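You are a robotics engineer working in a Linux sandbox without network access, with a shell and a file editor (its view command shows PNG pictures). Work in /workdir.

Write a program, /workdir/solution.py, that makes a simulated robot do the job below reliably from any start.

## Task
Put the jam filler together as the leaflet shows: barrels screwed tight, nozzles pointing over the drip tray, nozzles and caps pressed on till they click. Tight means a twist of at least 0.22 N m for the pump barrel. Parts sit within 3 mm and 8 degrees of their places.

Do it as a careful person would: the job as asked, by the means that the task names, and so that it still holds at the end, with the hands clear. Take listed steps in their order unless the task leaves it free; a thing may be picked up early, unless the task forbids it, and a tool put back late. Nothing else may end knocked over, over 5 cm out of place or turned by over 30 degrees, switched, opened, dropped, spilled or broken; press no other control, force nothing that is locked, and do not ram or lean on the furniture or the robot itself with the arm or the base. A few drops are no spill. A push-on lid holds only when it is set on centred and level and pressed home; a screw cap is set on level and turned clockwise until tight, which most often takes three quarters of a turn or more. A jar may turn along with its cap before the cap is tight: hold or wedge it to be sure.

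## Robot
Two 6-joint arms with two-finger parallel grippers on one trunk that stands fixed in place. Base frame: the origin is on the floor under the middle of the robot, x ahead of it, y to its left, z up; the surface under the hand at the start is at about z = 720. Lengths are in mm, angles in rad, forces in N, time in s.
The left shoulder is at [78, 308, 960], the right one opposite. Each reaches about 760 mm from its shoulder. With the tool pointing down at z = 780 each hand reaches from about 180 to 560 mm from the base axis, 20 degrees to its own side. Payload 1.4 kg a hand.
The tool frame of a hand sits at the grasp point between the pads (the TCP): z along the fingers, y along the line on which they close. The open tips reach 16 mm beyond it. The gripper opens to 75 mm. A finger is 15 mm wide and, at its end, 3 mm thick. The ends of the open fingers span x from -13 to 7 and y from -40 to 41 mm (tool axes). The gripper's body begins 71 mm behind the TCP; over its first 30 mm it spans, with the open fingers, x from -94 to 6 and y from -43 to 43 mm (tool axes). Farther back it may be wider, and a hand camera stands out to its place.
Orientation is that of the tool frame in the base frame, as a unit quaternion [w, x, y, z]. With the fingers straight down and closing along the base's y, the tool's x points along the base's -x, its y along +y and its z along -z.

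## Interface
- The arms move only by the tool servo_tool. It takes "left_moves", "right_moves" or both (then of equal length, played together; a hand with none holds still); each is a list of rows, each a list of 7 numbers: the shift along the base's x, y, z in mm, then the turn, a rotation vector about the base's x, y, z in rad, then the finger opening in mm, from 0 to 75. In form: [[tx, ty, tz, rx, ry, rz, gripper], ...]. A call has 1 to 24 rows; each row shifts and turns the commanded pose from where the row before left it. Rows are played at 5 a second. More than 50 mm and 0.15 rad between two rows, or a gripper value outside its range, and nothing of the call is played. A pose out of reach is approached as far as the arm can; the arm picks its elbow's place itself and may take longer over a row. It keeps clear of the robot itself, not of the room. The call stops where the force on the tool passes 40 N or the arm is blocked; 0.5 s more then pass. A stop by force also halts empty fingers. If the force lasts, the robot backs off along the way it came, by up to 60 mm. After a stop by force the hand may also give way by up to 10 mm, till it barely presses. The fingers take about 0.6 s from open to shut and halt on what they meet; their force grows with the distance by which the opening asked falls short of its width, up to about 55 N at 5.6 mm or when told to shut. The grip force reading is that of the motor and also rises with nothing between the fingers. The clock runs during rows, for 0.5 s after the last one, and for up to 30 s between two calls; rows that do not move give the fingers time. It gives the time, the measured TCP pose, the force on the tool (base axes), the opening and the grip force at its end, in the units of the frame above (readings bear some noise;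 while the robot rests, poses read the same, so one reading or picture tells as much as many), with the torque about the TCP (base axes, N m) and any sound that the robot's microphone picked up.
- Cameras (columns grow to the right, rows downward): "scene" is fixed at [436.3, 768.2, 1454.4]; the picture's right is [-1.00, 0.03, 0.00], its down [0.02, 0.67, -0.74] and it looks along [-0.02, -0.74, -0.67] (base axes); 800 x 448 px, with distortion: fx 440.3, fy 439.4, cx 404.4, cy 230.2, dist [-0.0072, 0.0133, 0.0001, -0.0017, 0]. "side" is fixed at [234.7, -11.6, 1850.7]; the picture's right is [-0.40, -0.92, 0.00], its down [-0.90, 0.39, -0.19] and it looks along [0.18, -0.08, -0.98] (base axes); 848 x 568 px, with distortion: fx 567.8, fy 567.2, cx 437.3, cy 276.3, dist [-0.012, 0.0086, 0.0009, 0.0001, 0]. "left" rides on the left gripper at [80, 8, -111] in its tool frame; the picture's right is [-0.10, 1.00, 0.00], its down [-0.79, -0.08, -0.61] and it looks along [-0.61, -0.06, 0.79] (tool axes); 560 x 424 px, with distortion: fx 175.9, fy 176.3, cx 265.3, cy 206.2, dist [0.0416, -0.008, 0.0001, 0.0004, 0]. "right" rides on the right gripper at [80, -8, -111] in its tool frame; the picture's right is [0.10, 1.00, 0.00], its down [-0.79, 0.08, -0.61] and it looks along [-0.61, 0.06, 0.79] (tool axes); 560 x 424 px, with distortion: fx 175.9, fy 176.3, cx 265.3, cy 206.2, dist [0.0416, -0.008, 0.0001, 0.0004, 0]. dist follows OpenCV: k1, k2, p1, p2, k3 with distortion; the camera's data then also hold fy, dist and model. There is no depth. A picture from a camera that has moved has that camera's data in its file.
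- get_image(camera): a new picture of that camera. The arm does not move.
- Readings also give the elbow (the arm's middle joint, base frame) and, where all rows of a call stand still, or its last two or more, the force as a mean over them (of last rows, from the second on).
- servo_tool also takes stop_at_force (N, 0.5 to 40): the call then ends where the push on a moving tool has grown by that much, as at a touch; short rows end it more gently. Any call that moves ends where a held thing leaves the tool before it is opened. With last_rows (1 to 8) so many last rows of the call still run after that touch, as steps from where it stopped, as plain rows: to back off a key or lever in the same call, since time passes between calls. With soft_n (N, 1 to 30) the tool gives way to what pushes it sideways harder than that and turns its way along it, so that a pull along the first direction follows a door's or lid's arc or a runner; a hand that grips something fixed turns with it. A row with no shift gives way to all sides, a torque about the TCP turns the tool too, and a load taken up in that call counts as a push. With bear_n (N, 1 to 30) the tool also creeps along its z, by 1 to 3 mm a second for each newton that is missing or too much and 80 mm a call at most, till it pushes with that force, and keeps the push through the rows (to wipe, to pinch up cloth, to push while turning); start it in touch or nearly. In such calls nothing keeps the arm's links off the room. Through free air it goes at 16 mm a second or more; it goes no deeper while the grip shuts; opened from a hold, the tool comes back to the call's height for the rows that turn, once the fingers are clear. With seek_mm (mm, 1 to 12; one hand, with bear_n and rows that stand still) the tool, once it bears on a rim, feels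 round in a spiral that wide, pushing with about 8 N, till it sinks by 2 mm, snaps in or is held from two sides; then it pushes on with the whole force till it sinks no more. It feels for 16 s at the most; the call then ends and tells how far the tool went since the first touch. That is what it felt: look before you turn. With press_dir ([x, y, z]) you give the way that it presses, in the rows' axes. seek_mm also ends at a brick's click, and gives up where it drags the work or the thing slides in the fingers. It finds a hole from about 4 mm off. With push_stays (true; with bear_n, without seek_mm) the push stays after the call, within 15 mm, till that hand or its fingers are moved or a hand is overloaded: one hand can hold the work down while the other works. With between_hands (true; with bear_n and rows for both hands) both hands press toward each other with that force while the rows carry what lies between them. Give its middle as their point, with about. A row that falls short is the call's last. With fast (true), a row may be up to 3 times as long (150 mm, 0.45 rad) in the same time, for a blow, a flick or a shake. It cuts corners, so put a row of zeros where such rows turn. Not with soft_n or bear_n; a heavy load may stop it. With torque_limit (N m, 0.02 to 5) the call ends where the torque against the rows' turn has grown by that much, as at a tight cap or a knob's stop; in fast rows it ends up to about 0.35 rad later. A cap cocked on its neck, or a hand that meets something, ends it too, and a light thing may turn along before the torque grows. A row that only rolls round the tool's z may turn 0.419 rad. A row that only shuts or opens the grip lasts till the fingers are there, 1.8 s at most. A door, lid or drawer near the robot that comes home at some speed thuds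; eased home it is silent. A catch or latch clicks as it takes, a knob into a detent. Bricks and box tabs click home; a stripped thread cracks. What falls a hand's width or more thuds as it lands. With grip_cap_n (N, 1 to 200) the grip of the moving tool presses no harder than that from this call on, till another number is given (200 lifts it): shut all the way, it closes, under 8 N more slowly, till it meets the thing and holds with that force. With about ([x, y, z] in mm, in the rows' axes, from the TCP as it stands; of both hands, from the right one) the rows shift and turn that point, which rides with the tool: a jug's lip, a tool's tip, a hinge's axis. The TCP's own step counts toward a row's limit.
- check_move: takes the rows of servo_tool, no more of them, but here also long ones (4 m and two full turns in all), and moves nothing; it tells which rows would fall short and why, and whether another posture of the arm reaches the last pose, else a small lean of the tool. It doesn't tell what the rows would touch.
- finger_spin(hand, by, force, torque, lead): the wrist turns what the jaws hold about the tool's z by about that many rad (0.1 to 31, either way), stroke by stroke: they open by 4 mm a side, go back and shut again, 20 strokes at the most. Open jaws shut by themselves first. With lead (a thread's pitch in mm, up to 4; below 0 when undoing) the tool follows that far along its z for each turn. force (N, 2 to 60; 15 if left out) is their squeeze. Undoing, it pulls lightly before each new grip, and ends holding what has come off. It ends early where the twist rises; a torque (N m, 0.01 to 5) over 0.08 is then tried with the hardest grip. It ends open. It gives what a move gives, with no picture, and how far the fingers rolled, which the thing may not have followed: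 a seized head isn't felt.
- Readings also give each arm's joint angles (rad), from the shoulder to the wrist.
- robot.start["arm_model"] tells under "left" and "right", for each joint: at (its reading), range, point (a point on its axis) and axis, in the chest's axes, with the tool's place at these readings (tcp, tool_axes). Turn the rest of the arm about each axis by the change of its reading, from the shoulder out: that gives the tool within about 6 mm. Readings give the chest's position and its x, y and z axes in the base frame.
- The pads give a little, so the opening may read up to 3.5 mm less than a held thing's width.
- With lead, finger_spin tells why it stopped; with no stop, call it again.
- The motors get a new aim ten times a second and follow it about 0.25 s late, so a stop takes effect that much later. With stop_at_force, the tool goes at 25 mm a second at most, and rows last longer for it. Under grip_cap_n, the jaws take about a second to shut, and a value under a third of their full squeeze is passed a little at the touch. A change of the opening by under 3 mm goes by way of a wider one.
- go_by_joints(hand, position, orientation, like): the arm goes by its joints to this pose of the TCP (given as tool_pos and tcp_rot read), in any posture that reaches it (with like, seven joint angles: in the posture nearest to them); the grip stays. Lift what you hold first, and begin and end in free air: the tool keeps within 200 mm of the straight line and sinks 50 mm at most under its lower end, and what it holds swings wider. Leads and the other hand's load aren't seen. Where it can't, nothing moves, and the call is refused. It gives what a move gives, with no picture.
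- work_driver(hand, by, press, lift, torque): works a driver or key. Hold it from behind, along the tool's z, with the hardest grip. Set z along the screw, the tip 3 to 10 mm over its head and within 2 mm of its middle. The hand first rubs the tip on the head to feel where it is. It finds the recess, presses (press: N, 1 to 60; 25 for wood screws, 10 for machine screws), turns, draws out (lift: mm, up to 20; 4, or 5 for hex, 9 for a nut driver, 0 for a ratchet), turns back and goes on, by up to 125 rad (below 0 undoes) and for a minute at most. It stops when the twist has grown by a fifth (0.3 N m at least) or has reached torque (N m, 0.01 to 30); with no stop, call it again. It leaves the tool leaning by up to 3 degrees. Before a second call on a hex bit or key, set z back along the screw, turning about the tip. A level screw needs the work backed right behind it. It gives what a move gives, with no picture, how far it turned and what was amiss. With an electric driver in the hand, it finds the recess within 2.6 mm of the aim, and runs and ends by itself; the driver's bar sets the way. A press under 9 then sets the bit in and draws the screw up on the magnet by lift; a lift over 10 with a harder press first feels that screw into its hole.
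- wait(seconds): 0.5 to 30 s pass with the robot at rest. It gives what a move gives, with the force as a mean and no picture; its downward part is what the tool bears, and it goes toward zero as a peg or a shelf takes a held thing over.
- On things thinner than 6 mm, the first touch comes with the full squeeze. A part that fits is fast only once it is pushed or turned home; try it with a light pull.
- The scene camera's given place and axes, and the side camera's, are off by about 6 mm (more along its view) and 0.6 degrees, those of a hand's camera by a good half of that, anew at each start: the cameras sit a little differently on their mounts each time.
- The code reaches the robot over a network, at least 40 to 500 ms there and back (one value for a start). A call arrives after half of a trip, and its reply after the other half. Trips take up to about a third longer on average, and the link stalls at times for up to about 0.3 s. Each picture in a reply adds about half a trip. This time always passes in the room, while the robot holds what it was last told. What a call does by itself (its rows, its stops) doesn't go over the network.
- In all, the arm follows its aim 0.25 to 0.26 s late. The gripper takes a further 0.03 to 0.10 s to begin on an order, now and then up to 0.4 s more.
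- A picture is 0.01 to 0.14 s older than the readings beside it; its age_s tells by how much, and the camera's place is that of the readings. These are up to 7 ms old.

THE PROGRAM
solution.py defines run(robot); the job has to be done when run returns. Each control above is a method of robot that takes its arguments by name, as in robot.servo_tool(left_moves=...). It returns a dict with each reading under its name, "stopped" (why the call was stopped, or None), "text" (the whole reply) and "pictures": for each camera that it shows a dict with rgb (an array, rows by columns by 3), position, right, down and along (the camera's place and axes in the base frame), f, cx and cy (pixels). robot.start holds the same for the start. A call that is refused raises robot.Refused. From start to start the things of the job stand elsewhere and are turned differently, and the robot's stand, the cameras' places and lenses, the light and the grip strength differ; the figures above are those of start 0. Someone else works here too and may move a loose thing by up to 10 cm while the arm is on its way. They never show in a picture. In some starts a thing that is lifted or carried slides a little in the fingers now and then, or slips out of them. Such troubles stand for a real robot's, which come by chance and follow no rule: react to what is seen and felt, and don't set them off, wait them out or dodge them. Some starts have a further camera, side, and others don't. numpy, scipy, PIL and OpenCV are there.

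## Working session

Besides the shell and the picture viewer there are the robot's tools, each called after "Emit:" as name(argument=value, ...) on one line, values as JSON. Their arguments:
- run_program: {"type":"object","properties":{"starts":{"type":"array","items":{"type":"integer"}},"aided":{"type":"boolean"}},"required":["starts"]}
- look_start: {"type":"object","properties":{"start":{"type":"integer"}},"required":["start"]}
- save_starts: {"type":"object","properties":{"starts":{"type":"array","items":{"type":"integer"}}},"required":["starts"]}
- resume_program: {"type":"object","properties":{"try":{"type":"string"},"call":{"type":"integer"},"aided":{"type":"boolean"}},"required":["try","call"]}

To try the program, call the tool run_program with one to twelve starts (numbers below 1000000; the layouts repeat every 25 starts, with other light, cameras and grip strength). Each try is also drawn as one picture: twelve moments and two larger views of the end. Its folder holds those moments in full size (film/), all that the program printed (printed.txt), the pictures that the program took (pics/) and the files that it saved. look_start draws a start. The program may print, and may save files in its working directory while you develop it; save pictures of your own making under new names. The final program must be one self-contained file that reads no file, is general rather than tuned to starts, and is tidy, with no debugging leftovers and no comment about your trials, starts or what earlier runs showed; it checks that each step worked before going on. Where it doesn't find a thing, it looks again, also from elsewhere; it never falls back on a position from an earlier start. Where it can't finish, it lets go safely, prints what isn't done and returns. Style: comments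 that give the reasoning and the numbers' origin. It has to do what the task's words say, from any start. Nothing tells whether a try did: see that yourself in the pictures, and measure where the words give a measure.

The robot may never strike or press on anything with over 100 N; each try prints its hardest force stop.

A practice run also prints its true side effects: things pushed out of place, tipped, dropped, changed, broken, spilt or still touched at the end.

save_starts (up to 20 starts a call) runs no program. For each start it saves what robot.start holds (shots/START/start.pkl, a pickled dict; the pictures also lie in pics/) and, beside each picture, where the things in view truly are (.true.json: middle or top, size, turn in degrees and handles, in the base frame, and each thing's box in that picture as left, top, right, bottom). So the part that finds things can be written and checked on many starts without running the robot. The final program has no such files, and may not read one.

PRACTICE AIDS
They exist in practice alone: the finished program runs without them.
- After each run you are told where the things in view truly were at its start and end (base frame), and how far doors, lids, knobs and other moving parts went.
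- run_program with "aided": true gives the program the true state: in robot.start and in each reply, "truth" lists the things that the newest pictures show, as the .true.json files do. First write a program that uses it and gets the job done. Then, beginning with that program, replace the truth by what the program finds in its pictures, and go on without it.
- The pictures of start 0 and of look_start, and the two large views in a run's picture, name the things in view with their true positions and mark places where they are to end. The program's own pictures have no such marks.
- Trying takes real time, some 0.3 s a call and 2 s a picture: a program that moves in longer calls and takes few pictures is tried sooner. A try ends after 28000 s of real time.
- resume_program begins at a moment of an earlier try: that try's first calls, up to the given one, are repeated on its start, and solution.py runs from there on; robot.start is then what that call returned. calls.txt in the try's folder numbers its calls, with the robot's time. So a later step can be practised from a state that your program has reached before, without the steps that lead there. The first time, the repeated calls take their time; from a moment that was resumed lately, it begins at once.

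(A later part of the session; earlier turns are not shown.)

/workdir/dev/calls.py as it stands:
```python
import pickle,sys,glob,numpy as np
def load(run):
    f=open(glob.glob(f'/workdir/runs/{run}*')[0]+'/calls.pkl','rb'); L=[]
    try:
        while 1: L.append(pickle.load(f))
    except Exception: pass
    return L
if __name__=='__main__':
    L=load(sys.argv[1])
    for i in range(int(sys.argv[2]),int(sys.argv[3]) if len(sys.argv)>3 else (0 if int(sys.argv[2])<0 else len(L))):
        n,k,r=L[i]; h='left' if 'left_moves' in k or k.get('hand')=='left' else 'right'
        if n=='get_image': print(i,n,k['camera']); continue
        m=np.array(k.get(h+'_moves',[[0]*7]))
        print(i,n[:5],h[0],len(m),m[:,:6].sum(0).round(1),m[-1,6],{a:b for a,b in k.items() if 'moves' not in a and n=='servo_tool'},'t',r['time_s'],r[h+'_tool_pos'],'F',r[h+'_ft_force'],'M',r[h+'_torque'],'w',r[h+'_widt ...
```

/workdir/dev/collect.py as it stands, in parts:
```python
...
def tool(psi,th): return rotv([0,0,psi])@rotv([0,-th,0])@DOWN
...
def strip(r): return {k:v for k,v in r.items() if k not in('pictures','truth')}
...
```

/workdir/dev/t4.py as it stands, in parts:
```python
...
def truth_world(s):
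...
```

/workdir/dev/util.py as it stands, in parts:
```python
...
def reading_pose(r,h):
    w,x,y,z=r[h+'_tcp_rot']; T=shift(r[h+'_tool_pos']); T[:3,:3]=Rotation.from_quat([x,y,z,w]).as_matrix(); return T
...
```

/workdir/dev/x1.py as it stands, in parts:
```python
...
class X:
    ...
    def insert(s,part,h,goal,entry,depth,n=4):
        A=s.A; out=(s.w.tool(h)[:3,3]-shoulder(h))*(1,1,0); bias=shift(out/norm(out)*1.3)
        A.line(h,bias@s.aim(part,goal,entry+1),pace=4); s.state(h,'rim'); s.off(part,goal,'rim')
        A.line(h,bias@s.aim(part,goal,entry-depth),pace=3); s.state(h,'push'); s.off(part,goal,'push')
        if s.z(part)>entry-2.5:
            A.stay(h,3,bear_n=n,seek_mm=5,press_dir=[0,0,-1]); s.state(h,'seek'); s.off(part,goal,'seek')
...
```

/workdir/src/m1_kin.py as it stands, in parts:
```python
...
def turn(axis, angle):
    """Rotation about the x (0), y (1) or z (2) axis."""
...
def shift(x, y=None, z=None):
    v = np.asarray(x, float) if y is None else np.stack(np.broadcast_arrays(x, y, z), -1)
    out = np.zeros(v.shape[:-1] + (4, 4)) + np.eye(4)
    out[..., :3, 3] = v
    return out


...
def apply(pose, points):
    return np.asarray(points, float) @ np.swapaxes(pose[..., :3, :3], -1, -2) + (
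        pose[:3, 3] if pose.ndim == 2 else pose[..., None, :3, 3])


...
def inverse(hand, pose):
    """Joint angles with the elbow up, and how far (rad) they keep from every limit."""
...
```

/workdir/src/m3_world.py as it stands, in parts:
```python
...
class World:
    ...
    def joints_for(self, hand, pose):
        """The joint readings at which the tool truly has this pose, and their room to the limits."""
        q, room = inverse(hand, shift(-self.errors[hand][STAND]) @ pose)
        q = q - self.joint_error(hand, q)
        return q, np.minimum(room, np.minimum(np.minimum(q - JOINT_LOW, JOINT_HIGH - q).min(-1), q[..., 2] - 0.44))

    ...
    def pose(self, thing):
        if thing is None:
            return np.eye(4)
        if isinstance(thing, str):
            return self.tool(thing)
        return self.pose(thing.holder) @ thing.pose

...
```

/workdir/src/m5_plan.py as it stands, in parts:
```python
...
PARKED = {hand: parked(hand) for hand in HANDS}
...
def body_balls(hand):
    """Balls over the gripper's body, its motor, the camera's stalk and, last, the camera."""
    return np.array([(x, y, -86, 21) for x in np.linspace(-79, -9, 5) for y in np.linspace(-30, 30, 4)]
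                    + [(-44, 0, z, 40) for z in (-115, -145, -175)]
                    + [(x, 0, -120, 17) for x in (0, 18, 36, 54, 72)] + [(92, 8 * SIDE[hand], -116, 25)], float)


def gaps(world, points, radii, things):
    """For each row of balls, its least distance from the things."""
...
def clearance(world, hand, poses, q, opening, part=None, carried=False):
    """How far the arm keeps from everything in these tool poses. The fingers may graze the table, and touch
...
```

```bash
cd /workdir; tail -22 runs/020_start124/log.txt | cut -c1-200; python dev/calls.py 020_start124 -16 | cut -c1-260; python - <<'E'
import sys; sys.path.insert(0,'dev')
import calls
L=calls.load('020_start124')
for n,k,r in L[-14:]:
    if n!='get_image': print([l[:260] for l in r['text'].split('\n') if not l.startswith(('time_s','left_','right_t','right_f','right_w','right_g','chest','truth','left j','right j'))])
E
```

```text
196     home 2 [[0.6, -0.2, 0.3]] [ 0.2 -0.1 -0.8]
196   aimed t257 off[-0.6  0.2] z68.2 lean[ 0.1 -0.4] part 17/0.71 filler 0.72/252 L0 F[-2.4, 2.3, 0.6] w12.1  | d[-1.   5.6] z67 tilt1
198   pushed t259 off[ 0.1 -0.5] z57.4 lean[ 0.1 -0.2] part 17/0.71 filler 0.72/252 L0 F[-1.5, -0.2, 1.1] w12.1  | d[-0.8  5.2] z56 tilt1
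198   lowered t259 off[ 0.1 -0.5] z57.4 lean[ 0.1 -0.2] part 17/0.71 filler 0.72/252 L0 F[-1.5, -0.2, 1.1] w12.1  | d[-0.8  5.2] z56 tilt1
200   rested t260 off[ 2.1 -1.8] z58.1 lean[-0.  0.] part 8/0.88 filler 0.70/242 L0 F[-2.7, 2.9, -0.7] w12.1  | d[-0.4  5.8] z58 tilt1
203    valve 0.89 0.0
203   left 14/0.89 t263 off[0.8 0.3] z46.4 lean[0.5 0.3] part 14/0.60 filler 0.82/212 L0   | d[0.8 4.5] z45 tilt0
203 == cp 5
203 ### 5 ring left tilt 5 cost 2.7 at [501.5 406.  720.2]
211     home 3 [[0.7, 1.2, -0.2]] [ 1.2  1.6 -1.3]
216   brought t283 off[-2.1 -0.3] z89.2 lean[0.7 0. ] part 58/0.91 filler 0.74/257 L0 F[-0.5, 0.8, 1.3] w44.0  | d[-0.8  5.4] z89 tilt2
221     home 3 [[0.2, 1.4, -0.2]] [ 1.3  1.8 -1.5]
222   by hand t287 off[-0.6 -1.4] z69.5 lean[-0.   0.2] part 58/0.90 filler 0.73/275 L0 F[-5.1, 3.1, -0.7] w44.0  | d[-0.3  5.5] z70 tilt1
230     home 8 [[-0.1, -0.3, 1.6]] [0.3 3.6 0.5]
230   aimed t294 off[0.1 0.3] z66.9 lean[0.  0.1] part 58/0.90 filler 0.73/275 L0 F[3.7, -2.1, 0.9] w44.0  | d[-1.   4.8] z66 tilt1
232   pushed t296 off[-0.3 -0.5] z60.0 lean[-0.3 -0.1] part 58/0.90 filler 0.73/275 L0 F[-0.2, 0.7, 0.9] w44.0  | d[0.4 6.6] z60 tilt1
234   lowered t299 off[-0.1  0.1] z47.1 lean[-0.  -0.1] part 58/0.90 filler 0.73/275 L0 F[-0.4, 0.1, 1.9] w44.0  | d[0.3 6. ] z47 tilt1
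236   rested t300 off[0.1 0.4] z47.1 lean[ 0.9 -0.6] part 39/0.85 filler 0.75/262 L0 F[-0.6, 1.2, 0.0] w44.0  | d[0.1 5.8] z47 tilt1
239   left 45/0.79 t302 off[0.1 0.5] z44.6 lean[0.2 0.1] part 45/0.87 filler 0.78/323 L0   | d[0.1 5.5] z45 tilt0
239 == cp 6
239 ### 6 ring right tilt 25 cost 3.1 at [296.8 215.8 720.4]
252 TROUBLE the right hand met something [([465.0, 61.0, 769.0], [765.0, 773.0], 0), ([297.0, 221.0, 724.0], [720.0, 728.0], 0)]
-16 servo r 24 [ 3.430e+01  5.033e+02 -2.280e+01  2.000e-01 -3.000e-01  1.200e+00] 64.6 {} t 313.8 [278.7, 178.0, 970.0] F [-1.3, -2.7, -1.2] M [0.03, -0.03, 0.0] w 64.5 0.0  
-15 servo r 7 [  18.7   41.1 -179.8    0.    -0.     0. ] 64.6 {} t 315.4 [291.2, 207.4, 867.5] F [-2.3, -3.5, -0.1] M [-0.04, -0.02, -0.03] w 64.5 0.0  
-14 go_by r 1 [0 0 0 0 0 0] 0 {} t 316.2 [291.3, 207.5, 867.1] F [-0.4, -2.0, -0.4] M [-0.01, -0.02, -0.02] w 64.5 0.0  
-13 get_image right
-12 get_image scene
-11 servo r 6 [   5.9   15.2 -111.6    0.    -0.    -0. ] 64.6 {} t 317.6 [291.0, 206.6, 865.8] F [1.2, 2.1, 1.9] M [-0.04, 0.01, -0.02] w 64.5 0.0  
-10 get_image right
-9 servo r 22 [   6.1   16.2 -126.     0.    -0.    -0. ] 64.6 {} t 318.8 [291.0, 206.5, 865.7] F [1.4, 0.9, 0.6] M [-0.05, 0.0, 0.02] w 64.5 0.1  
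-8 servo r 23 [   8.5   22.9 -133.     0.    -0.    -0. ] 64.6 {} t 319.6 [291.0, 206.5, 865.7] F [0.1, 2.5, 0.7] M [-0.01, 0.04, 0.02] w 64.5 0.0  
-7 servo r 23 [  11.    23.1 -133.     0.    -0.    -0. ] 64.6 {} t 320.4 [291.0, 206.4, 865.6] F [0.4, 2.1, 0.6] M [0.0, 0.03, 0.01] w 64.5 0.0  
-6 servo r 23 [ 1.300e+01  2.320e+01 -1.329e+02  1.000e-01 -0.000e+00 -0.000e+00] 64.6 {} t 321.2 [291.0, 206.4, 865.6] F [0.1, 0.9, 1.1] M [-0.04, 0.04, 0.03] w 64.5 0.1  
-5 servo r 23 [ 1.300e+01  2.320e+01 -1.329e+02  1.000e-01 -0.000e+00 -0.000e+00] 64.6 {} t 326.6 [303.2, 226.6, 739.4] F [-2.9, -6.9, 14.2] M [-0.09, 0.02, 0.11] w 64.4 0.1  
-4 servo r 1 [-0.8 -3.   6.7 -0.  -0.   0. ] 64.6 {} t 327.5 [303.3, 226.8, 741.1] F [-0.6, -1.5, 5.0] M [-0.07, -0.09, -0.01] w 64.4 0.0  
-3 servo r 3 [-0.  -0.1 46.8  0.  -0.  -0. ] 64.6 {} t 328.7 [305.1, 230.1, 780.1] F [-0.7, -0.1, -2.2] M [0.03, 0.02, -0.02] w 64.5 0.1  
-2 go_by r 1 [0 0 0 0 0 0] 0 {} t 329.5 [303.5, 227.5, 782.6] F [-0.2, -1.0, -1.6] M [0.01, 0.02, -0.04] w 64.5 0.0  
-1 servo r 24 [ 1.240e+01 -4.937e+02  2.279e+02 -2.000e-01  3.000e-01 -9.000e-01] 64.6 {} t 330.8 [301.7, 224.5, 831.0] F [-0.3, 0.7, -1.0] M [0.02, 0.01, 0.01] w 64.5 0.1  
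['right_joint angles: [1.141, 1.018, 0.0, 0.773, 0.918, 1.553, -0.04]', 'right_elbow: [160.9, -81.2, 1100.5]']
['right_joint angles: [1.141, 1.018, 0.0, 0.778, 0.918, 1.553, -0.04]', 'right_elbow: [160.9, -81.2, 1100.5]', 'right hand out of reach, approached as far as the arm can: row 1 (row 1: the arm would meet the other arm; short by 17.0 mm and 0.0 rad)']
['right_joint angles: [1.141, 1.018, 0.0, 0.778, 0.918, 1.553, -0.04]', 'right_elbow: [160.9, -81.2, 1100.5]', 'right hand out of reach, approached as far as the arm can: row 1 (row 1: the arm would meet the other arm; short by 6.0 mm and 0.0 rad)']
['right_joint angles: [1.141, 1.018, 0.0, 0.778, 0.918, 1.553, -0.04]', 'right_elbow: [160.9, -81.2, 1100.5]', 'right hand out of reach, approached as far as the arm can: row 1 (row 1: the arm would meet the other arm; short by 6.0 mm and 0.0 rad)']
['right_joint angles: [1.141, 1.018, 0.0, 0.778, 0.918, 1.553, -0.04]', 'right_elbow: [160.9, -81.2, 1100.5]', 'right hand out of reach, approached as far as the arm can: row 1 (row 1: the arm would meet the other arm; short by 5.0 mm and 0.0 rad)']
['right_joint angles: [1.141, 1.018, 0.0, 0.778, 0.918, 1.553, -0.04]', 'right_elbow: [160.9, -81.2, 1100.5]', 'right hand out of reach, approached as far as the arm can: row 1 (row 1: the arm would meet the other arm; short by 6.0 mm and 0.0 rad)']
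['right_joint angles: [1.133, 1.23, 0.0, 0.881, 0.555, 1.546, -0.031]', 'right_elbow: [175.3, -55.4, 1048.9]']
['right_joint angles: [1.133, 1.229, 0.0, 0.88, 0.559, 1.546, -0.033]', 'right_elbow: [171.0, -55.2, 1052.0]']
['right_joint angles: [1.133, 1.166, 0.0, 0.848, 0.637, 1.546, -0.033]', 'right_elbow: [168.2, -64.1, 1062.5]']
['right_joint angles: [1.134, 1.164, 0.0, 0.838, 0.663, 1.546, -0.033]', 'right_elbow: [168.2, -64.1, 1062.5]']
['right_joint angles: [1.134, 1.089, 0.0, 0.794, 0.778, 1.545, -0.035]', 'right_elbow: [165.5, -73.3, 1083.2]', 'right hand out of reach, approached as far as the arm can: row 2 (row 2: the arm would meet the other arm; short by 14.0 mm and 0.0 rad)']
```

```bash
cd /workdir; python - <<'E'
import sys,glob,re,collections; sys.path.insert(0,'dev')
import calls
C=collections.Counter(); ex={}
for d in sorted(glob.glob('runs/0[12][08]*')):
    L=calls.load(d.split('/')[-1])
    for i,(n,k,r) in enumerate(L):
        if n in('get_image','start'): continue
        for l in r['text'].split('\n'):
            if l.startswith(('time_s','left_','right_','chest','truth','left j','right j')) or not l.strip(): continue
            key=re.sub(r'-?[\d.]+','#',l).replace('left','H').replace('right','H')[:200]; C[key]+=1; ex.setdefault(key,[]).append((d[-3:],i))
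for k,v in C.most_common(): print(v,k,ex[k][:6] if v<40 else '')
E
```

```text
308 stops so far: #, the hardest at # N 
67 heard: snap 
53 the H tool went since the first touch: [#, #, #] 
53 stopped in row # (H hand): the torque grew by the amount asked; the commanded pose is now the measured one 
28 stopped in row # (H hand): it sank and bears again, or is held from two sides; the commanded pose is now the measured one [('rt0', 56), ('rt0', 98), ('100', 109), ('100', 216), ('100', 275), ('100', 624)]
9 H hand out of reach, approached as far as the arm can: row # (row #: joint # at its end (# is at the shoulder); short by # mm and # rad) [('101', 244), ('102', 334), ('103', 473), ('103', 496), ('106', 191), ('114', 522)]
8 H hand out of reach, approached as far as the arm can: row # (row #: the arm would meet the robot's body; short by # mm and # rad) [('111', 117), ('111', 118), ('111', 119), ('111', 120), ('111', 121), ('111', 122)]
7 H hand out of reach, approached as far as the arm can: row # (row #: the arm would meet the other arm; short by # mm and # rad) [('124', 242), ('124', 246), ('124', 248), ('124', 249), ('124', 250), ('124', 251)]
5 stopped in row # (H hand): the held thing H the tool; the commanded pose is now the measured one [('101', 178), ('101', 257), ('111', 156), ('121', 270), ('121', 580)]
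5 stopped in row # (H hand): the force on the tool changed by as much as was asked; the commanded pose now lies on the row's line, as far along as the tool got [('116', 666), ('119', 324), ('119', 325), ('119', 326), ('119', 327)]
2 stopped in row # (H hand): the force on the tool passed its limit at # N (the readings are from after the stop); the commanded pose is now the measured one [('122', 188), ('122', 189)]
1 heard: thud [('101', 257)]
1 stopped in row # (H hand): the force on the tool passed its limit at # N (the readings are from after the stop) (hand on the robot's body); the commanded pose is now the measured one [('109', 501)]
```

```bash
cd /workdir/dev; cat > t18.py <<'E'
from rig import *
import calls
for run,i in [('018_start101', 244), ('018_start102', 334), ('018_start103', 473), ('018_start103', 496), ('018_start106', 191), ('020_start114', 522)]:
    L=calls.load(run); n,k,r=L[i]; h='left' if 'left_moves' in k else 'right'
    print(run,len(k[h+'_moves']),round(r['time_s']-[l for l in L[:i] if l[0]!='get_image'][-1][2]['time_s'],1),[l[50:] for l in r['text'].split('\n') if 'out of reach' in l])
L=calls.load('020_start124')
w=World()
for i in (242,246,251,252,256):
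    r=L[i][2]; P=reading_pose(r,'right'); q=inverse('right',P)[0]; print(r['left_tool_pos'],P[:3,3],clearance(w,'right',P[None],q[None],64))
import m5_plan
m5_plan.AMPLE=100
for i in (242,246,251,252,256):
    r=L[i][2]; P=reading_pose(r,'right'); q=inverse('right',P)[0]; b=body_balls('right')
    print([(t.kind,gaps(w,apply(P[None],b[:,:3]),b[:,3],[t]).round()) for t in PARKED['left']])
E
python t18.py
```

```text
018_start101 2 1.9 ['arm can: row 2 (row 2: joint 4 at its end (1 is at the shoulder); short by 10.0 mm and 0.0 rad)']
018_start102 3 2.6 ['rm can: row 3 (row 3: joint 4 at its end (1 is at the shoulder); short by 3.0 mm and 0.0 rad)']
018_start103 3 10.5 ['rm can: row 3 (row 3: joint 4 at its end (1 is at the shoulder); short by 8.0 mm and 0.0 rad)']
018_start103 3 13.4 ['rm can: row 3 (row 3: joint 4 at its end (1 is at the shoulder); short by 8.0 mm and 0.0 rad)']
018_start106 2 2.0 ['rm can: row 2 (row 2: joint 4 at its end (1 is at the shoulder); short by 4.0 mm and 0.0 rad)']
020_start114 17 3.2 ['rm can: row 6 (row 6: joint 4 at its end (1 is at the shoulder); short by 33.0 mm and 0.035 rad)']
[241.6, 332.1, 996.3] [291.2 207.4 867.5] [2.7]
[241.5, 332.1, 996.2] [291.  206.6 865.8] [3.]
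[241.4, 332.1, 996.2] [291.  206.4 865.6] [2.6]
[241.2, 332.0, 995.8] [303.2 226.6 739.4] [25.]
[241.2, 332.0, 995.8] [301.7 224.5 831. ] [-5.]
[('upper arm', array([86])), ('forearm', array([96])), ('wrist', array([63])), ('palm', array([42]))]
[('upper arm', array([86])), ('forearm', array([98])), ('wrist', array([65])), ('palm', array([42]))]
[('upper arm', array([86])), ('forearm', array([98])), ('wrist', array([65])), ('palm', array([42]))]
[('upper arm', array([96])), ('forearm', array([100])), ('wrist', array([100])), ('palm', array([100]))]
[('upper arm', array([90])), ('forearm', array([100])), ('wrist', array([74])), ('palm', array([43]))]
```

```bash
cd /workdir/dev; cat t4.py t14.py; export OMP_NUM_THREADS=1; python t14.py | tail -40
```

```text
from t3 import *
from m8_job import *
import json
B=pickle.load(open('bases.pkl','rb'))
def truth_world(s):
    st=pickle.load(open(f'../shots/{s}/start.pkl','rb')); w=start_world(st)
    tr={}
    for c in st['pictures']:
        J=json.load(open(f'../shots/{s}/pics/000_{c}.true.json'))
        for t in (J if isinstance(J,list) else J['things']): tr[t['name'],tuple(t['centre'])]=t
    st['truth']=list(tr.values())
    b=B[s][:2,3]; b=np.round((b-(15,0))/50)*50+(15,0)
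    base=w.put(Thing('base',None),None,on_table(*b),[1]*6); w.things.append(Thing('room',np.eye(4),base))
    tp=true_poses(st['truth']); noz=[T for k,T in tp if k=='nozzle']; hop=[T for k,T in tp if k=='hopper']
    if hop:
        R=on_table(*hop[0][:2,3],yaw_of(noz[0]) if noz else 0); w.put(Thing('rack',None),None,R,[1]*6)
        tp=[x for x in tp if x[0]!='nozzle']+[('nozzle',R@shift(*a,10)) for a in NOZZLE_HOLDERS]
    for k,T in tp: w.put(Thing(k,None),None,T,[1]*6)
    for h in HANDS: w.read(h,shift(215,330*SIDE[h],1000)@tool(0,0))
    return w,base
if __name__=='__main__':
  for s in map(int,sys.argv[1:]):
    w,base=truth_world(s); out=f'{s} {base.pose[:2,3]}'; t0=time.time()
    for st in STEPS:
        kind=st.kind; pl=lambda z: shift(*st.at,z)@turn(2,np.pi/2*(kind in('tray','bar'))); C=[t for t in w.things if t.kind==kind and t.holder is None]
        if not C: w.put(Thing(kind,None),base,pl(st.seat),[1]*6); out+=f' {kind[:3]}?'; continue
        P=[(best_plan(w,t,w.pose(t),base.pose@pl(Job.passage(st)[0]),Job.passage(st)[1]),t) for t in C]; p,t=min(P,key=lambda x:x[0].cost)
        out+=f' {kind[:3]}'+(f'{p.hand[0].upper()}{np.degrees(p.grip.tilt):.0f}/{p.cost:.0f}' if np.isfinite(p.cost) else 'XXX%s'%w.pose(t)[:2,3].round())
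        t.holder,t.pose=base,pl(SCREWED_HOME if kind=="barrel" else st.seat)
    print(out,f'[{time.time()-t0:.0f}s]',flush=True)
from t4 import *
w,base=truth_world(20)
for t in w.things: print(t.kind,w.pose(t)[:3,3].round())
v=[t for t in w.things if t.kind=='valve' and abs(w.pose(t)[0,3]-676)<5][0]
ways=grips('valve')
for h in HANDS:
    S=Site(w,h,v,w.pose(v),50,ways,slack=0)
    S2=Site(w,h,v,w.pose(v),50,ways,slack=4)
    G=[Site(w,h,v,base.pose@shift(*n,57),35,ways) for n in NECKS]
    for i,g in enumerate(ways):
        c,tw=S.best(i,g.opening); c2,tw2=S2.best(i,g.opening)
        print(h,round(np.degrees(g.tilt)),'%.1f'%S.costs[i].min(),'%.1f'%c,None if tw is None else np.degrees(yaw_of(tw)).round(),'%.1f'%c2,['%.1f'%x.best(i,g.release)[0] for x in G])
follower [ 445. -166.  720.]
lid [410. 432. 720.]
barrel [586. 213. 720.]
cap [362. -68. 720.]
barrel [691. 338. 720.]
cap [ 358. -111.  720.]
nozzle [ 574. -189.  730.]
nozzle [ 561. -298.  730.]
left -10 inf inf None inf ['inf', 'inf']
left -5 inf inf None inf ['3.9', 'inf']
left 0 inf inf None inf ['3.2', 'inf']
left 5 inf inf None inf ['3.7', 'inf']
left 10 inf inf None inf ['3.9', 'inf']
left 15 inf inf None inf ['2.6', 'inf']
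left 20 inf inf None inf ['2.6', 'inf']
left 25 inf inf None inf ['2.6', '3.4']
left 30 inf inf None inf ['2.6', '2.6']
left 35 inf inf None inf ['2.6', '2.6']
left 40 inf inf None inf ['2.6', '2.6']
left 45 inf inf None inf ['2.6', '2.6']
left 50 0.0 inf 0.0 inf ['2.6', '2.6']
left 55 0.0 inf 0.0 inf ['2.6', '2.6']
left 60 0.0 inf 0.0 inf ['2.6', '2.6']
left 65 0.0 inf 0.0 inf ['2.6', '2.6']
right -10 inf inf None inf ['inf', 'inf']
right -5 inf inf None inf ['inf', '3.9']
right 0 inf inf None inf ['inf', '3.2']
right 5 inf inf None inf ['inf', '3.7']
right 10 inf inf None inf ['inf', '3.9']
right 15 inf inf None inf ['inf', '2.6']
right 20 inf inf None inf ['inf', '2.6']
right 25 inf inf None inf ['3.4', '2.6']
right 30 inf inf None inf ['2.6', '2.6']
right 35 inf inf None inf ['2.6', '2.6']
right 40 inf inf None inf ['2.6', '2.6']
right 45 inf inf None inf ['2.6', '2.6']
right 50 0.2 inf 0.0 inf ['2.6', '2.6']
right 55 0.0 inf 0.0 inf ['2.6', '2.6']
right 60 0.0 inf 0.0 inf ['2.6', '2.6']
right 65 0.0 inf 0.0 inf ['2.6', '2.6']
```

```bash
cd /workdir/dev; cat > t19.py <<'E'
from t4 import *
w,base=truth_world(20)
print(base.pose[:3,3],[(t.kind,w.pose(t)[:2,3].round().tolist()) for t in w.things if w.pose(t)[0,3]>500])
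v=[t for t in w.things if t.kind=='valve' and abs(w.pose(t)[0,3]-676)<5][0]
H,T,Rr=np.meshgrid(np.radians(np.arange(-100,101,5)),np.radians(np.arange(20,91,5)),np.radians(np.arange(-130,131,5)))
H,T,Rr=H.ravel(),T.ravel(),Rr.ravel()
for h in HANDS:
  for z in (14,):
    P=w.pose(v)@shift(0,0,z)@tool(H,T)@turn(2,Rr)@shift(0,0,-11)
    q,room=w.joints_for(h,P); k=np.flatnonzero(room>0.03)
    gap=clearance(w,h,P[k],q[k],26,v); k,gap=k[gap>0],gap[gap>0]
    inc=np.degrees(np.arcsin(np.abs(P[k][:,2,1]))); print(h,len(k))
    for j in np.argsort(inc)[:14]: print('  inc %.0f head %.0f tilt %.0f roll %.0f gap %.0f room %.2f'%(inc[j],*np.degrees([H[k[j]],T[k[j]],Rr[k[j]]]),gap[j],room[k[j]]))
E
python t19.py
```

```text
[515.   0. 720.] [('base', [515.0, 0.0]), ('room', [515.0, 0.0]), ('rack', [642.0, -253.0]), ('valve', [676.0, 3.0]), ('piston', [679.0, 209.0]), ('piston', [581.0, 307.0]), ('hopper', [642.0, -253.0]), ('barrel', [586.0, 213.0]), ('barrel', [691.0, 338.0]), ('nozzle', [574.0, -189.0]), ('nozzle', [561.0, -298.0])]
left 0
right 0
```

```bash
cd /workdir/dev; cat > t19.py <<'E'
from t4 import *
w,base=truth_world(20)
v=[t for t in w.things if t.kind=='valve' and abs(w.pose(t)[0,3]-676)<5][0]
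H,T,Rr=np.meshgrid(np.radians(np.arange(-100,101,5)),np.radians(np.arange(20,91,5)),np.radians(np.arange(-130,131,5)))
H,T,Rr=H.ravel(),T.ravel(),Rr.ravel()
allt=list(w.things)
for keep in (None,('base',)):
 w.things=[t for t in allt if keep is None or t.kind in keep]
 for h in HANDS:
  for z in (16,):
    P=w.pose(v)@shift(0,0,z)@tool(H,T)@turn(2,Rr)@shift(0,0,-13)
    q,room=w.joints_for(h,P); k=np.flatnonzero(room>0.0)
    gap=clearance(w,h,P[k],q[k],22,v); 
    inc=np.degrees(np.arcsin(np.abs(P[k][:,2,1]))); print(keep,h,len(k))
    for lo in range(0,50,5):
      m=np.flatnonzero((inc>=lo)&(inc<lo+5))
      if len(m): j=m[gap[m].argmax()]; print('  inc %.0f head %.0f tilt %.0f roll %.0f gap %.0f room %.2f'%(inc[j],*np.degrees([H[k[j]],T[k[j]],Rr[k[j]]]),gap[j],room[k[j]]))
E
python t19.py
```

```text
None left 3903
  inc 4 head 75 tilt 50 roll 5 gap 1 room 0.00
  inc 8 head 75 tilt 50 roll 10 gap -2 room 0.08
  inc 11 head 75 tilt 50 roll 15 gap -4 room 0.14
  inc 15 head 70 tilt 50 roll 20 gap -2 room 0.05
  inc 24 head 60 tilt 55 roll 30 gap -1 room 0.13
  inc 28 head 60 tilt 55 roll 35 gap -0 room 0.20
  inc 34 head 100 tilt 35 roll -105 gap -0 room 0.04
  inc 40 head 90 tilt 45 roll -65 gap 1 room 0.02
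  inc 42 head 90 tilt 45 roll -70 gap -1 room 0.07
  inc 46 head 85 tilt 50 roll -70 gap -5 room 0.21
None right 94
  inc 24 head 100 tilt 75 roll 25 gap -59 room 0.01
  inc 29 head 100 tilt 75 roll 30 gap -56 room 0.10
  inc 33 head 100 tilt 70 roll 35 gap -40 room 0.03
  inc 37 head 100 tilt 70 roll 40 gap -36 room 0.11
  inc 44 head 100 tilt 65 roll 50 gap -23 room 0.08
  inc 48 head 100 tilt 65 roll 55 gap -25 room 0.13
('base',) left 3903
  inc 4 head 75 tilt 50 roll 5 gap 1 room 0.00
  inc 8 head 75 tilt 50 roll 10 gap -2 room 0.08
  inc 11 head 75 tilt 50 roll 15 gap -4 room 0.14
  inc 15 head 70 tilt 50 roll 20 gap -2 room 0.05
  inc 24 head 60 tilt 55 roll 30 gap -1 room 0.13
  inc 28 head 60 tilt 55 roll 35 gap -0 room 0.20
  inc 34 head 100 tilt 35 roll -105 gap -0 room 0.04
  inc 40 head 90 tilt 45 roll -65 gap 1 room 0.02
  inc 42 head 90 tilt 45 roll -70 gap -1 room 0.07
  inc 46 head 85 tilt 50 roll -70 gap -5 room 0.21
('base',) right 94
  inc 24 head 100 tilt 75 roll 25 gap -59 room 0.01
  inc 29 head 100 tilt 75 roll 30 gap -56 room 0.10
  inc 33 head 100 tilt 70 roll 35 gap -40 room 0.03
  inc 37 head 100 tilt 70 roll 40 gap -36 room 0.11
  inc 44 head 100 tilt 65 roll 50 gap -23 room 0.08
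  inc 48 head 100 tilt 65 roll 55 gap -25 room 0.13
```

```bash
cd /workdir/dev; sed -i 's/P=w.pose(v)@shift/P=shift(w.pose(v)[:3,3])@shift/' t19.py; python t19.py
```

```text
None left 7558
  inc 0 head -50 tilt 50 roll 0 gap 3 room 0.02
  inc 8 head -50 tilt 50 roll 10 gap -2 room 0.13
  inc 11 head -55 tilt 50 roll 15 gap -2 room 0.05
  inc 15 head -55 tilt 50 roll 20 gap -2 room 0.12
  inc 24 head -50 tilt 45 roll 35 gap -2 room 0.05
  inc 29 head -65 tilt 50 roll 40 gap 0 room 0.08
  inc 35 head -20 tilt 35 roll -95 gap -1 room 0.03
  inc 38 head -35 tilt 45 roll -60 gap 1 room 0.05
  inc 44 head -40 tilt 45 roll -80 gap -3 room 0.05
  inc 46 head -40 tilt 50 roll -70 gap -5 room 0.27
None right 7337
  inc 4 head 50 tilt 50 roll -5 gap -0 room 0.01
  inc 8 head 45 tilt 50 roll -10 gap -2 room 0.18
  inc 11 head 45 tilt 50 roll -15 gap -4 room 0.22
  inc 15 head 55 tilt 50 roll -20 gap -2 room 0.06
  inc 24 head 65 tilt 55 roll -30 gap -3 room 0.17
  inc 29 head 65 tilt 50 roll -40 gap -0 room 0.02
  inc 32 head 70 tilt 55 roll -40 gap -2 room 0.10
  inc 40 head 35 tilt 45 roll 65 gap -1 room 0.04
  inc 42 head 35 tilt 45 roll 70 gap -3 room 0.09
  inc 46 head 35 tilt 50 roll 70 gap -5 room 0.36
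('base',) left 7558
  inc 0 head -50 tilt 50 roll 0 gap 3 room 0.02
  inc 8 head -50 tilt 50 roll 10 gap -2 room 0.13
  inc 11 head -55 tilt 50 roll 15 gap -2 room 0.05
  inc 15 head -55 tilt 50 roll 20 gap -2 room 0.12
  inc 24 head -50 tilt 45 roll 35 gap -2 room 0.05
  inc 29 head -65 tilt 50 roll 40 gap 0 room 0.08
  inc 35 head -20 tilt 35 roll -95 gap -1 room 0.03
  inc 38 head -35 tilt 45 roll -60 gap 1 room 0.05
  inc 44 head -40 tilt 45 roll -80 gap -3 room 0.05
  inc 46 head -40 tilt 50 roll -70 gap -5 room 0.27
('base',) right 7337
  inc 4 head 50 tilt 50 roll -5 gap -0 room 0.01
  inc 8 head 45 tilt 50 roll -10 gap -2 room 0.18
  inc 11 head 45 tilt 50 roll -15 gap -4 room 0.22
  inc 15 head 55 tilt 50 roll -20 gap -2 room 0.06
  inc 20 head 65 tilt 55 roll -25 gap -2 room 0.10
  inc 29 head 65 tilt 50 roll -40 gap -0 room 0.02
  inc 32 head 70 tilt 55 roll -40 gap -2 room 0.10
  inc 40 head 35 tilt 45 roll 65 gap -1 room 0.04
  inc 42 head 35 tilt 45 roll 70 gap -3 room 0.09
  inc 46 head 35 tilt 50 roll 70 gap -5 room 0.36
```

```bash
cd /workdir/dev; cat t6.py; echo ------; cat t7.py; echo -----; cat t3.py | head -40; cat lint.py
```

```text
from t3 import *
import resource
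def show(kind,C,tp):
    return kind+''.join(f' {"*" if min([norm(T[:2,3]-U[:2,3]) for k,U in tp if k==kind]+[999])<18 else ""}{sc:.2f}' for sc,T in C)
def add(w,V,kind,T,spread=(6,6,.3,.003,.003,.05)):
    t=w.put(Thing(kind,None),None,T,spread); new=[t]
    if kind=='rack':
        new+=[w.put(Thing(k,None),t,shift(*a),[.7,.7,.5,.01,.01,.03]) for k,a in (('hopper',(0,0,8)),)+tuple(('nozzle',(*h,10)) for h in NOZZLE_HOLDERS)]
    for v in V: w.fit(v,new)
    return t
COUNT = {"base": 1, "rack": 1, "lid": 1, "follower": 1, "bar": 1, "tray": 1,"ring": 2, "piston": 2, "valve": 2, "cap": 2, "barrel": 2}
if __name__=='__main__':
  for s in sys.argv[1:]:
    D=pickle.load(open(f'../runs/008_start{s}/log.pkl','rb')); st=D['start']; w=start_world(st); tp=truth_of(st); t0=time.time()
    L=[l for l in D['L'] if l['cam']!='side']
    def view(l):
        for h in HANDS: w.read(h,reading_pose(l['read'],h))
        return w.new_view(l['cam'],l['pic'])
    V=[view(L[0])]; out=[]
    for kind in ('base','lid','follower','rack','ring','piston','valve'):
        C=candidates(w,V,kind,(400,650,-200,250) if kind=='base' else REACHABLE,COUNT[kind]); out.append(show(kind,C[:3],tp))
        for c in C[:COUNT[kind]]:
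            if c[0]>.3: add(w,V,kind,c[1],(25,25,.3,.003,.003,.05))
    print('start',s,' | '.join(out),f'[{time.time()-t0:.1f}]'); out=[]
    for l in L[1:7]:
        v=view(l); r=w.take_in(v,True); out.append(f"{w.level if r else 'X'}")
        if r: w.keep_view(v); V.append(v)
    print('   ',''.join(out),end=' '); out=[]
    for kind in ('bar','tray','cap','barrel'):
        C=candidates(w,V,kind,REACHABLE,COUNT[kind]); out.append(show(kind,C[:4],tp))
        for c in C[:COUNT[kind]]: add(w,V,kind,c[1])
    print(' | '.join(out),f'[{time.time()-t0:.1f}]',resource.getrusage(0).ru_maxrss//1000,'MB',[T[:2,3] for k,T in tp if k=='barrel'],flush=True)
    if s=='25':
        ims=[]
        for v in V[:7]: w.fit(v); ims.append(overlay(w,v,1))
        save('/tmp/a.png',ims,3)
------
# smoke test: a fake robot that serves the logged survey pictures
from rig import *
D=pickle.load(open('../runs/008_start26/log.pkl','rb'))
class R:
    start=D['start']; Refused=Exception
os.chdir('/tmp'); job=Job(Tap(R())); A=job.arms; L=[l for l in D['L'] if l['cam']!='side']
def picture(c):
    l=next(l for l in L if l['cam']==c); L.remove(l); L.append(l)
    for h in HANDS: A.world.read(h,reading_pose(l['read'],h))
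    return A.world.new_view(c,l['pic'])
A.picture=picture; A.play=lambda *a,**k:None
job.sight.survey(); print(job.sight.missing(),time.process_time())
job.sight.base.pose=shift(40,30,0)@job.sight.base.pose
job.sight.survey(np.array([500,0,0])); print(job.sight.missing(),time.process_time())
print(open('log.txt').read())
-----
from util import *
def start_world(st):
    w=World()
    for h in HANDS:
        T=reading_pose(st,h); w.read(h,T); w.width[h]=75; w.mount[h]=inv(T)@camera_pose(st['pictures'][h])
    return w
def truth_of(st):
    tp=true_poses(st['truth']); hop=[T for k,T in tp if k=='hopper'][0]; noz=[T for k,T in tp if k=='nozzle'][0]
    return tp+[('rack',shift(hop[0,3],hop[1,3],720)@turn(2,yaw_of(noz)))]
def show(kind,C,tp):
    out=''
    for sc,T,s0 in C:
        d=min([norm(T[:2,3]-U[:2,3]) for k,U in tp if k==kind]+[999])
        out+=f' {"*" if d<14 else ""}{sc:.2f}/{s0:.2f}'+(f'({T[0,3]:.0f},{T[1,3]:.0f},{np.degrees(yaw_of(T)):.0f})' if kind in('base','leaflet') else '')
    return kind+out
if __name__=='__main__':
  for s in sys.argv[1:]:
    D=pickle.load(open(f'../runs/008_start{s}/log.pkl','rb')); st=D['start']; w=start_world(st); tp=truth_of(st)
    V=[w.new_view(c,st['pictures'][c]) for c in ('scene','side') if c in st['pictures']]
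    for l in D['L']:
        if l['cam'] in HANDS: break
        for h in HANDS: w.read(h,reading_pose(l['read'],h))
        V.append(w.new_view(l['cam'],l['pic']))
    print('start',s,len(V)); t0=time.time(); out=[]
    for kind in COUNT:
        if kind in('leaflet','barrel'): continue
        out.append(show(kind,candidates(w,V,kind,(400,650,-200,250) if kind=='base' else REACHABLE,COUNT[kind]),tp)+f' [{time.time()-t0:.1f}]')
    print(' | '.join(out))
"""undefined globals / unknown self attributes / unused names"""
import sys,ast,builtins,symtable,glob,re
src=open(sys.argv[1]).read() if len(sys.argv)>1 else ''.join(re.sub(r'(?m)^from m\d.*$','',open(p).read()) for p in sorted(glob.glob('/workdir/src/m*.py')))
top=symtable.symtable(src,'x','exec'); defined={s.get_name() for s in top.get_symbols() if s.is_assigned() or s.is_imported() or s.is_namespace()}
used=set()
def walk(t):
    for s in t.get_symbols():
        if s.is_referenced() and (s.is_global() or t is top):
            used.add(s.get_name())
            if s.get_name() not in defined and not hasattr(builtins,s.get_name()): print('undefined',s.get_name(),'in',t.get_name())
        if t is not top and t.get_type()=='function' and s.is_local() and not s.is_referenced() and s.get_name() not in('_','self') and not any(s.get_name() in [x.get_name() for x in c.get_symbols()] for c in t.get_children()): print('unused local',s.get_name(),'in',t.get_name())
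    for c in t.get_children(): walk(c)
walk(top); print('unused globals',sorted(defined-used))
tree=ast.parse(src); loads={n.attr for n in ast.walk(tree) if isinstance(n,ast.Attribute) and isinstance(n.ctx,ast.Load)}; stores={n.attr for n in ast.walk(tree) if isinstance(n,ast.Attribute) and isinstance(n.ctx,ast.Store)}
meth={f.name for c in ast.walk(tree) if isinstance(c,ast.ClassDef) for f in c.body if isinstance(f,ast.FunctionDef)}
print('unused methods',sorted(m for m in meth-loads if not m.startswith('__')),'unused attrs',sorted(stores-loads))
own={n.attr for n in ast.walk(tree) if isinstance(n,ast.Attribute) and ast.unparse(n.value).split('.')[-1] in('self','arms','world','sight','view')}
print('unknown',sorted(own-meth-stores))
```

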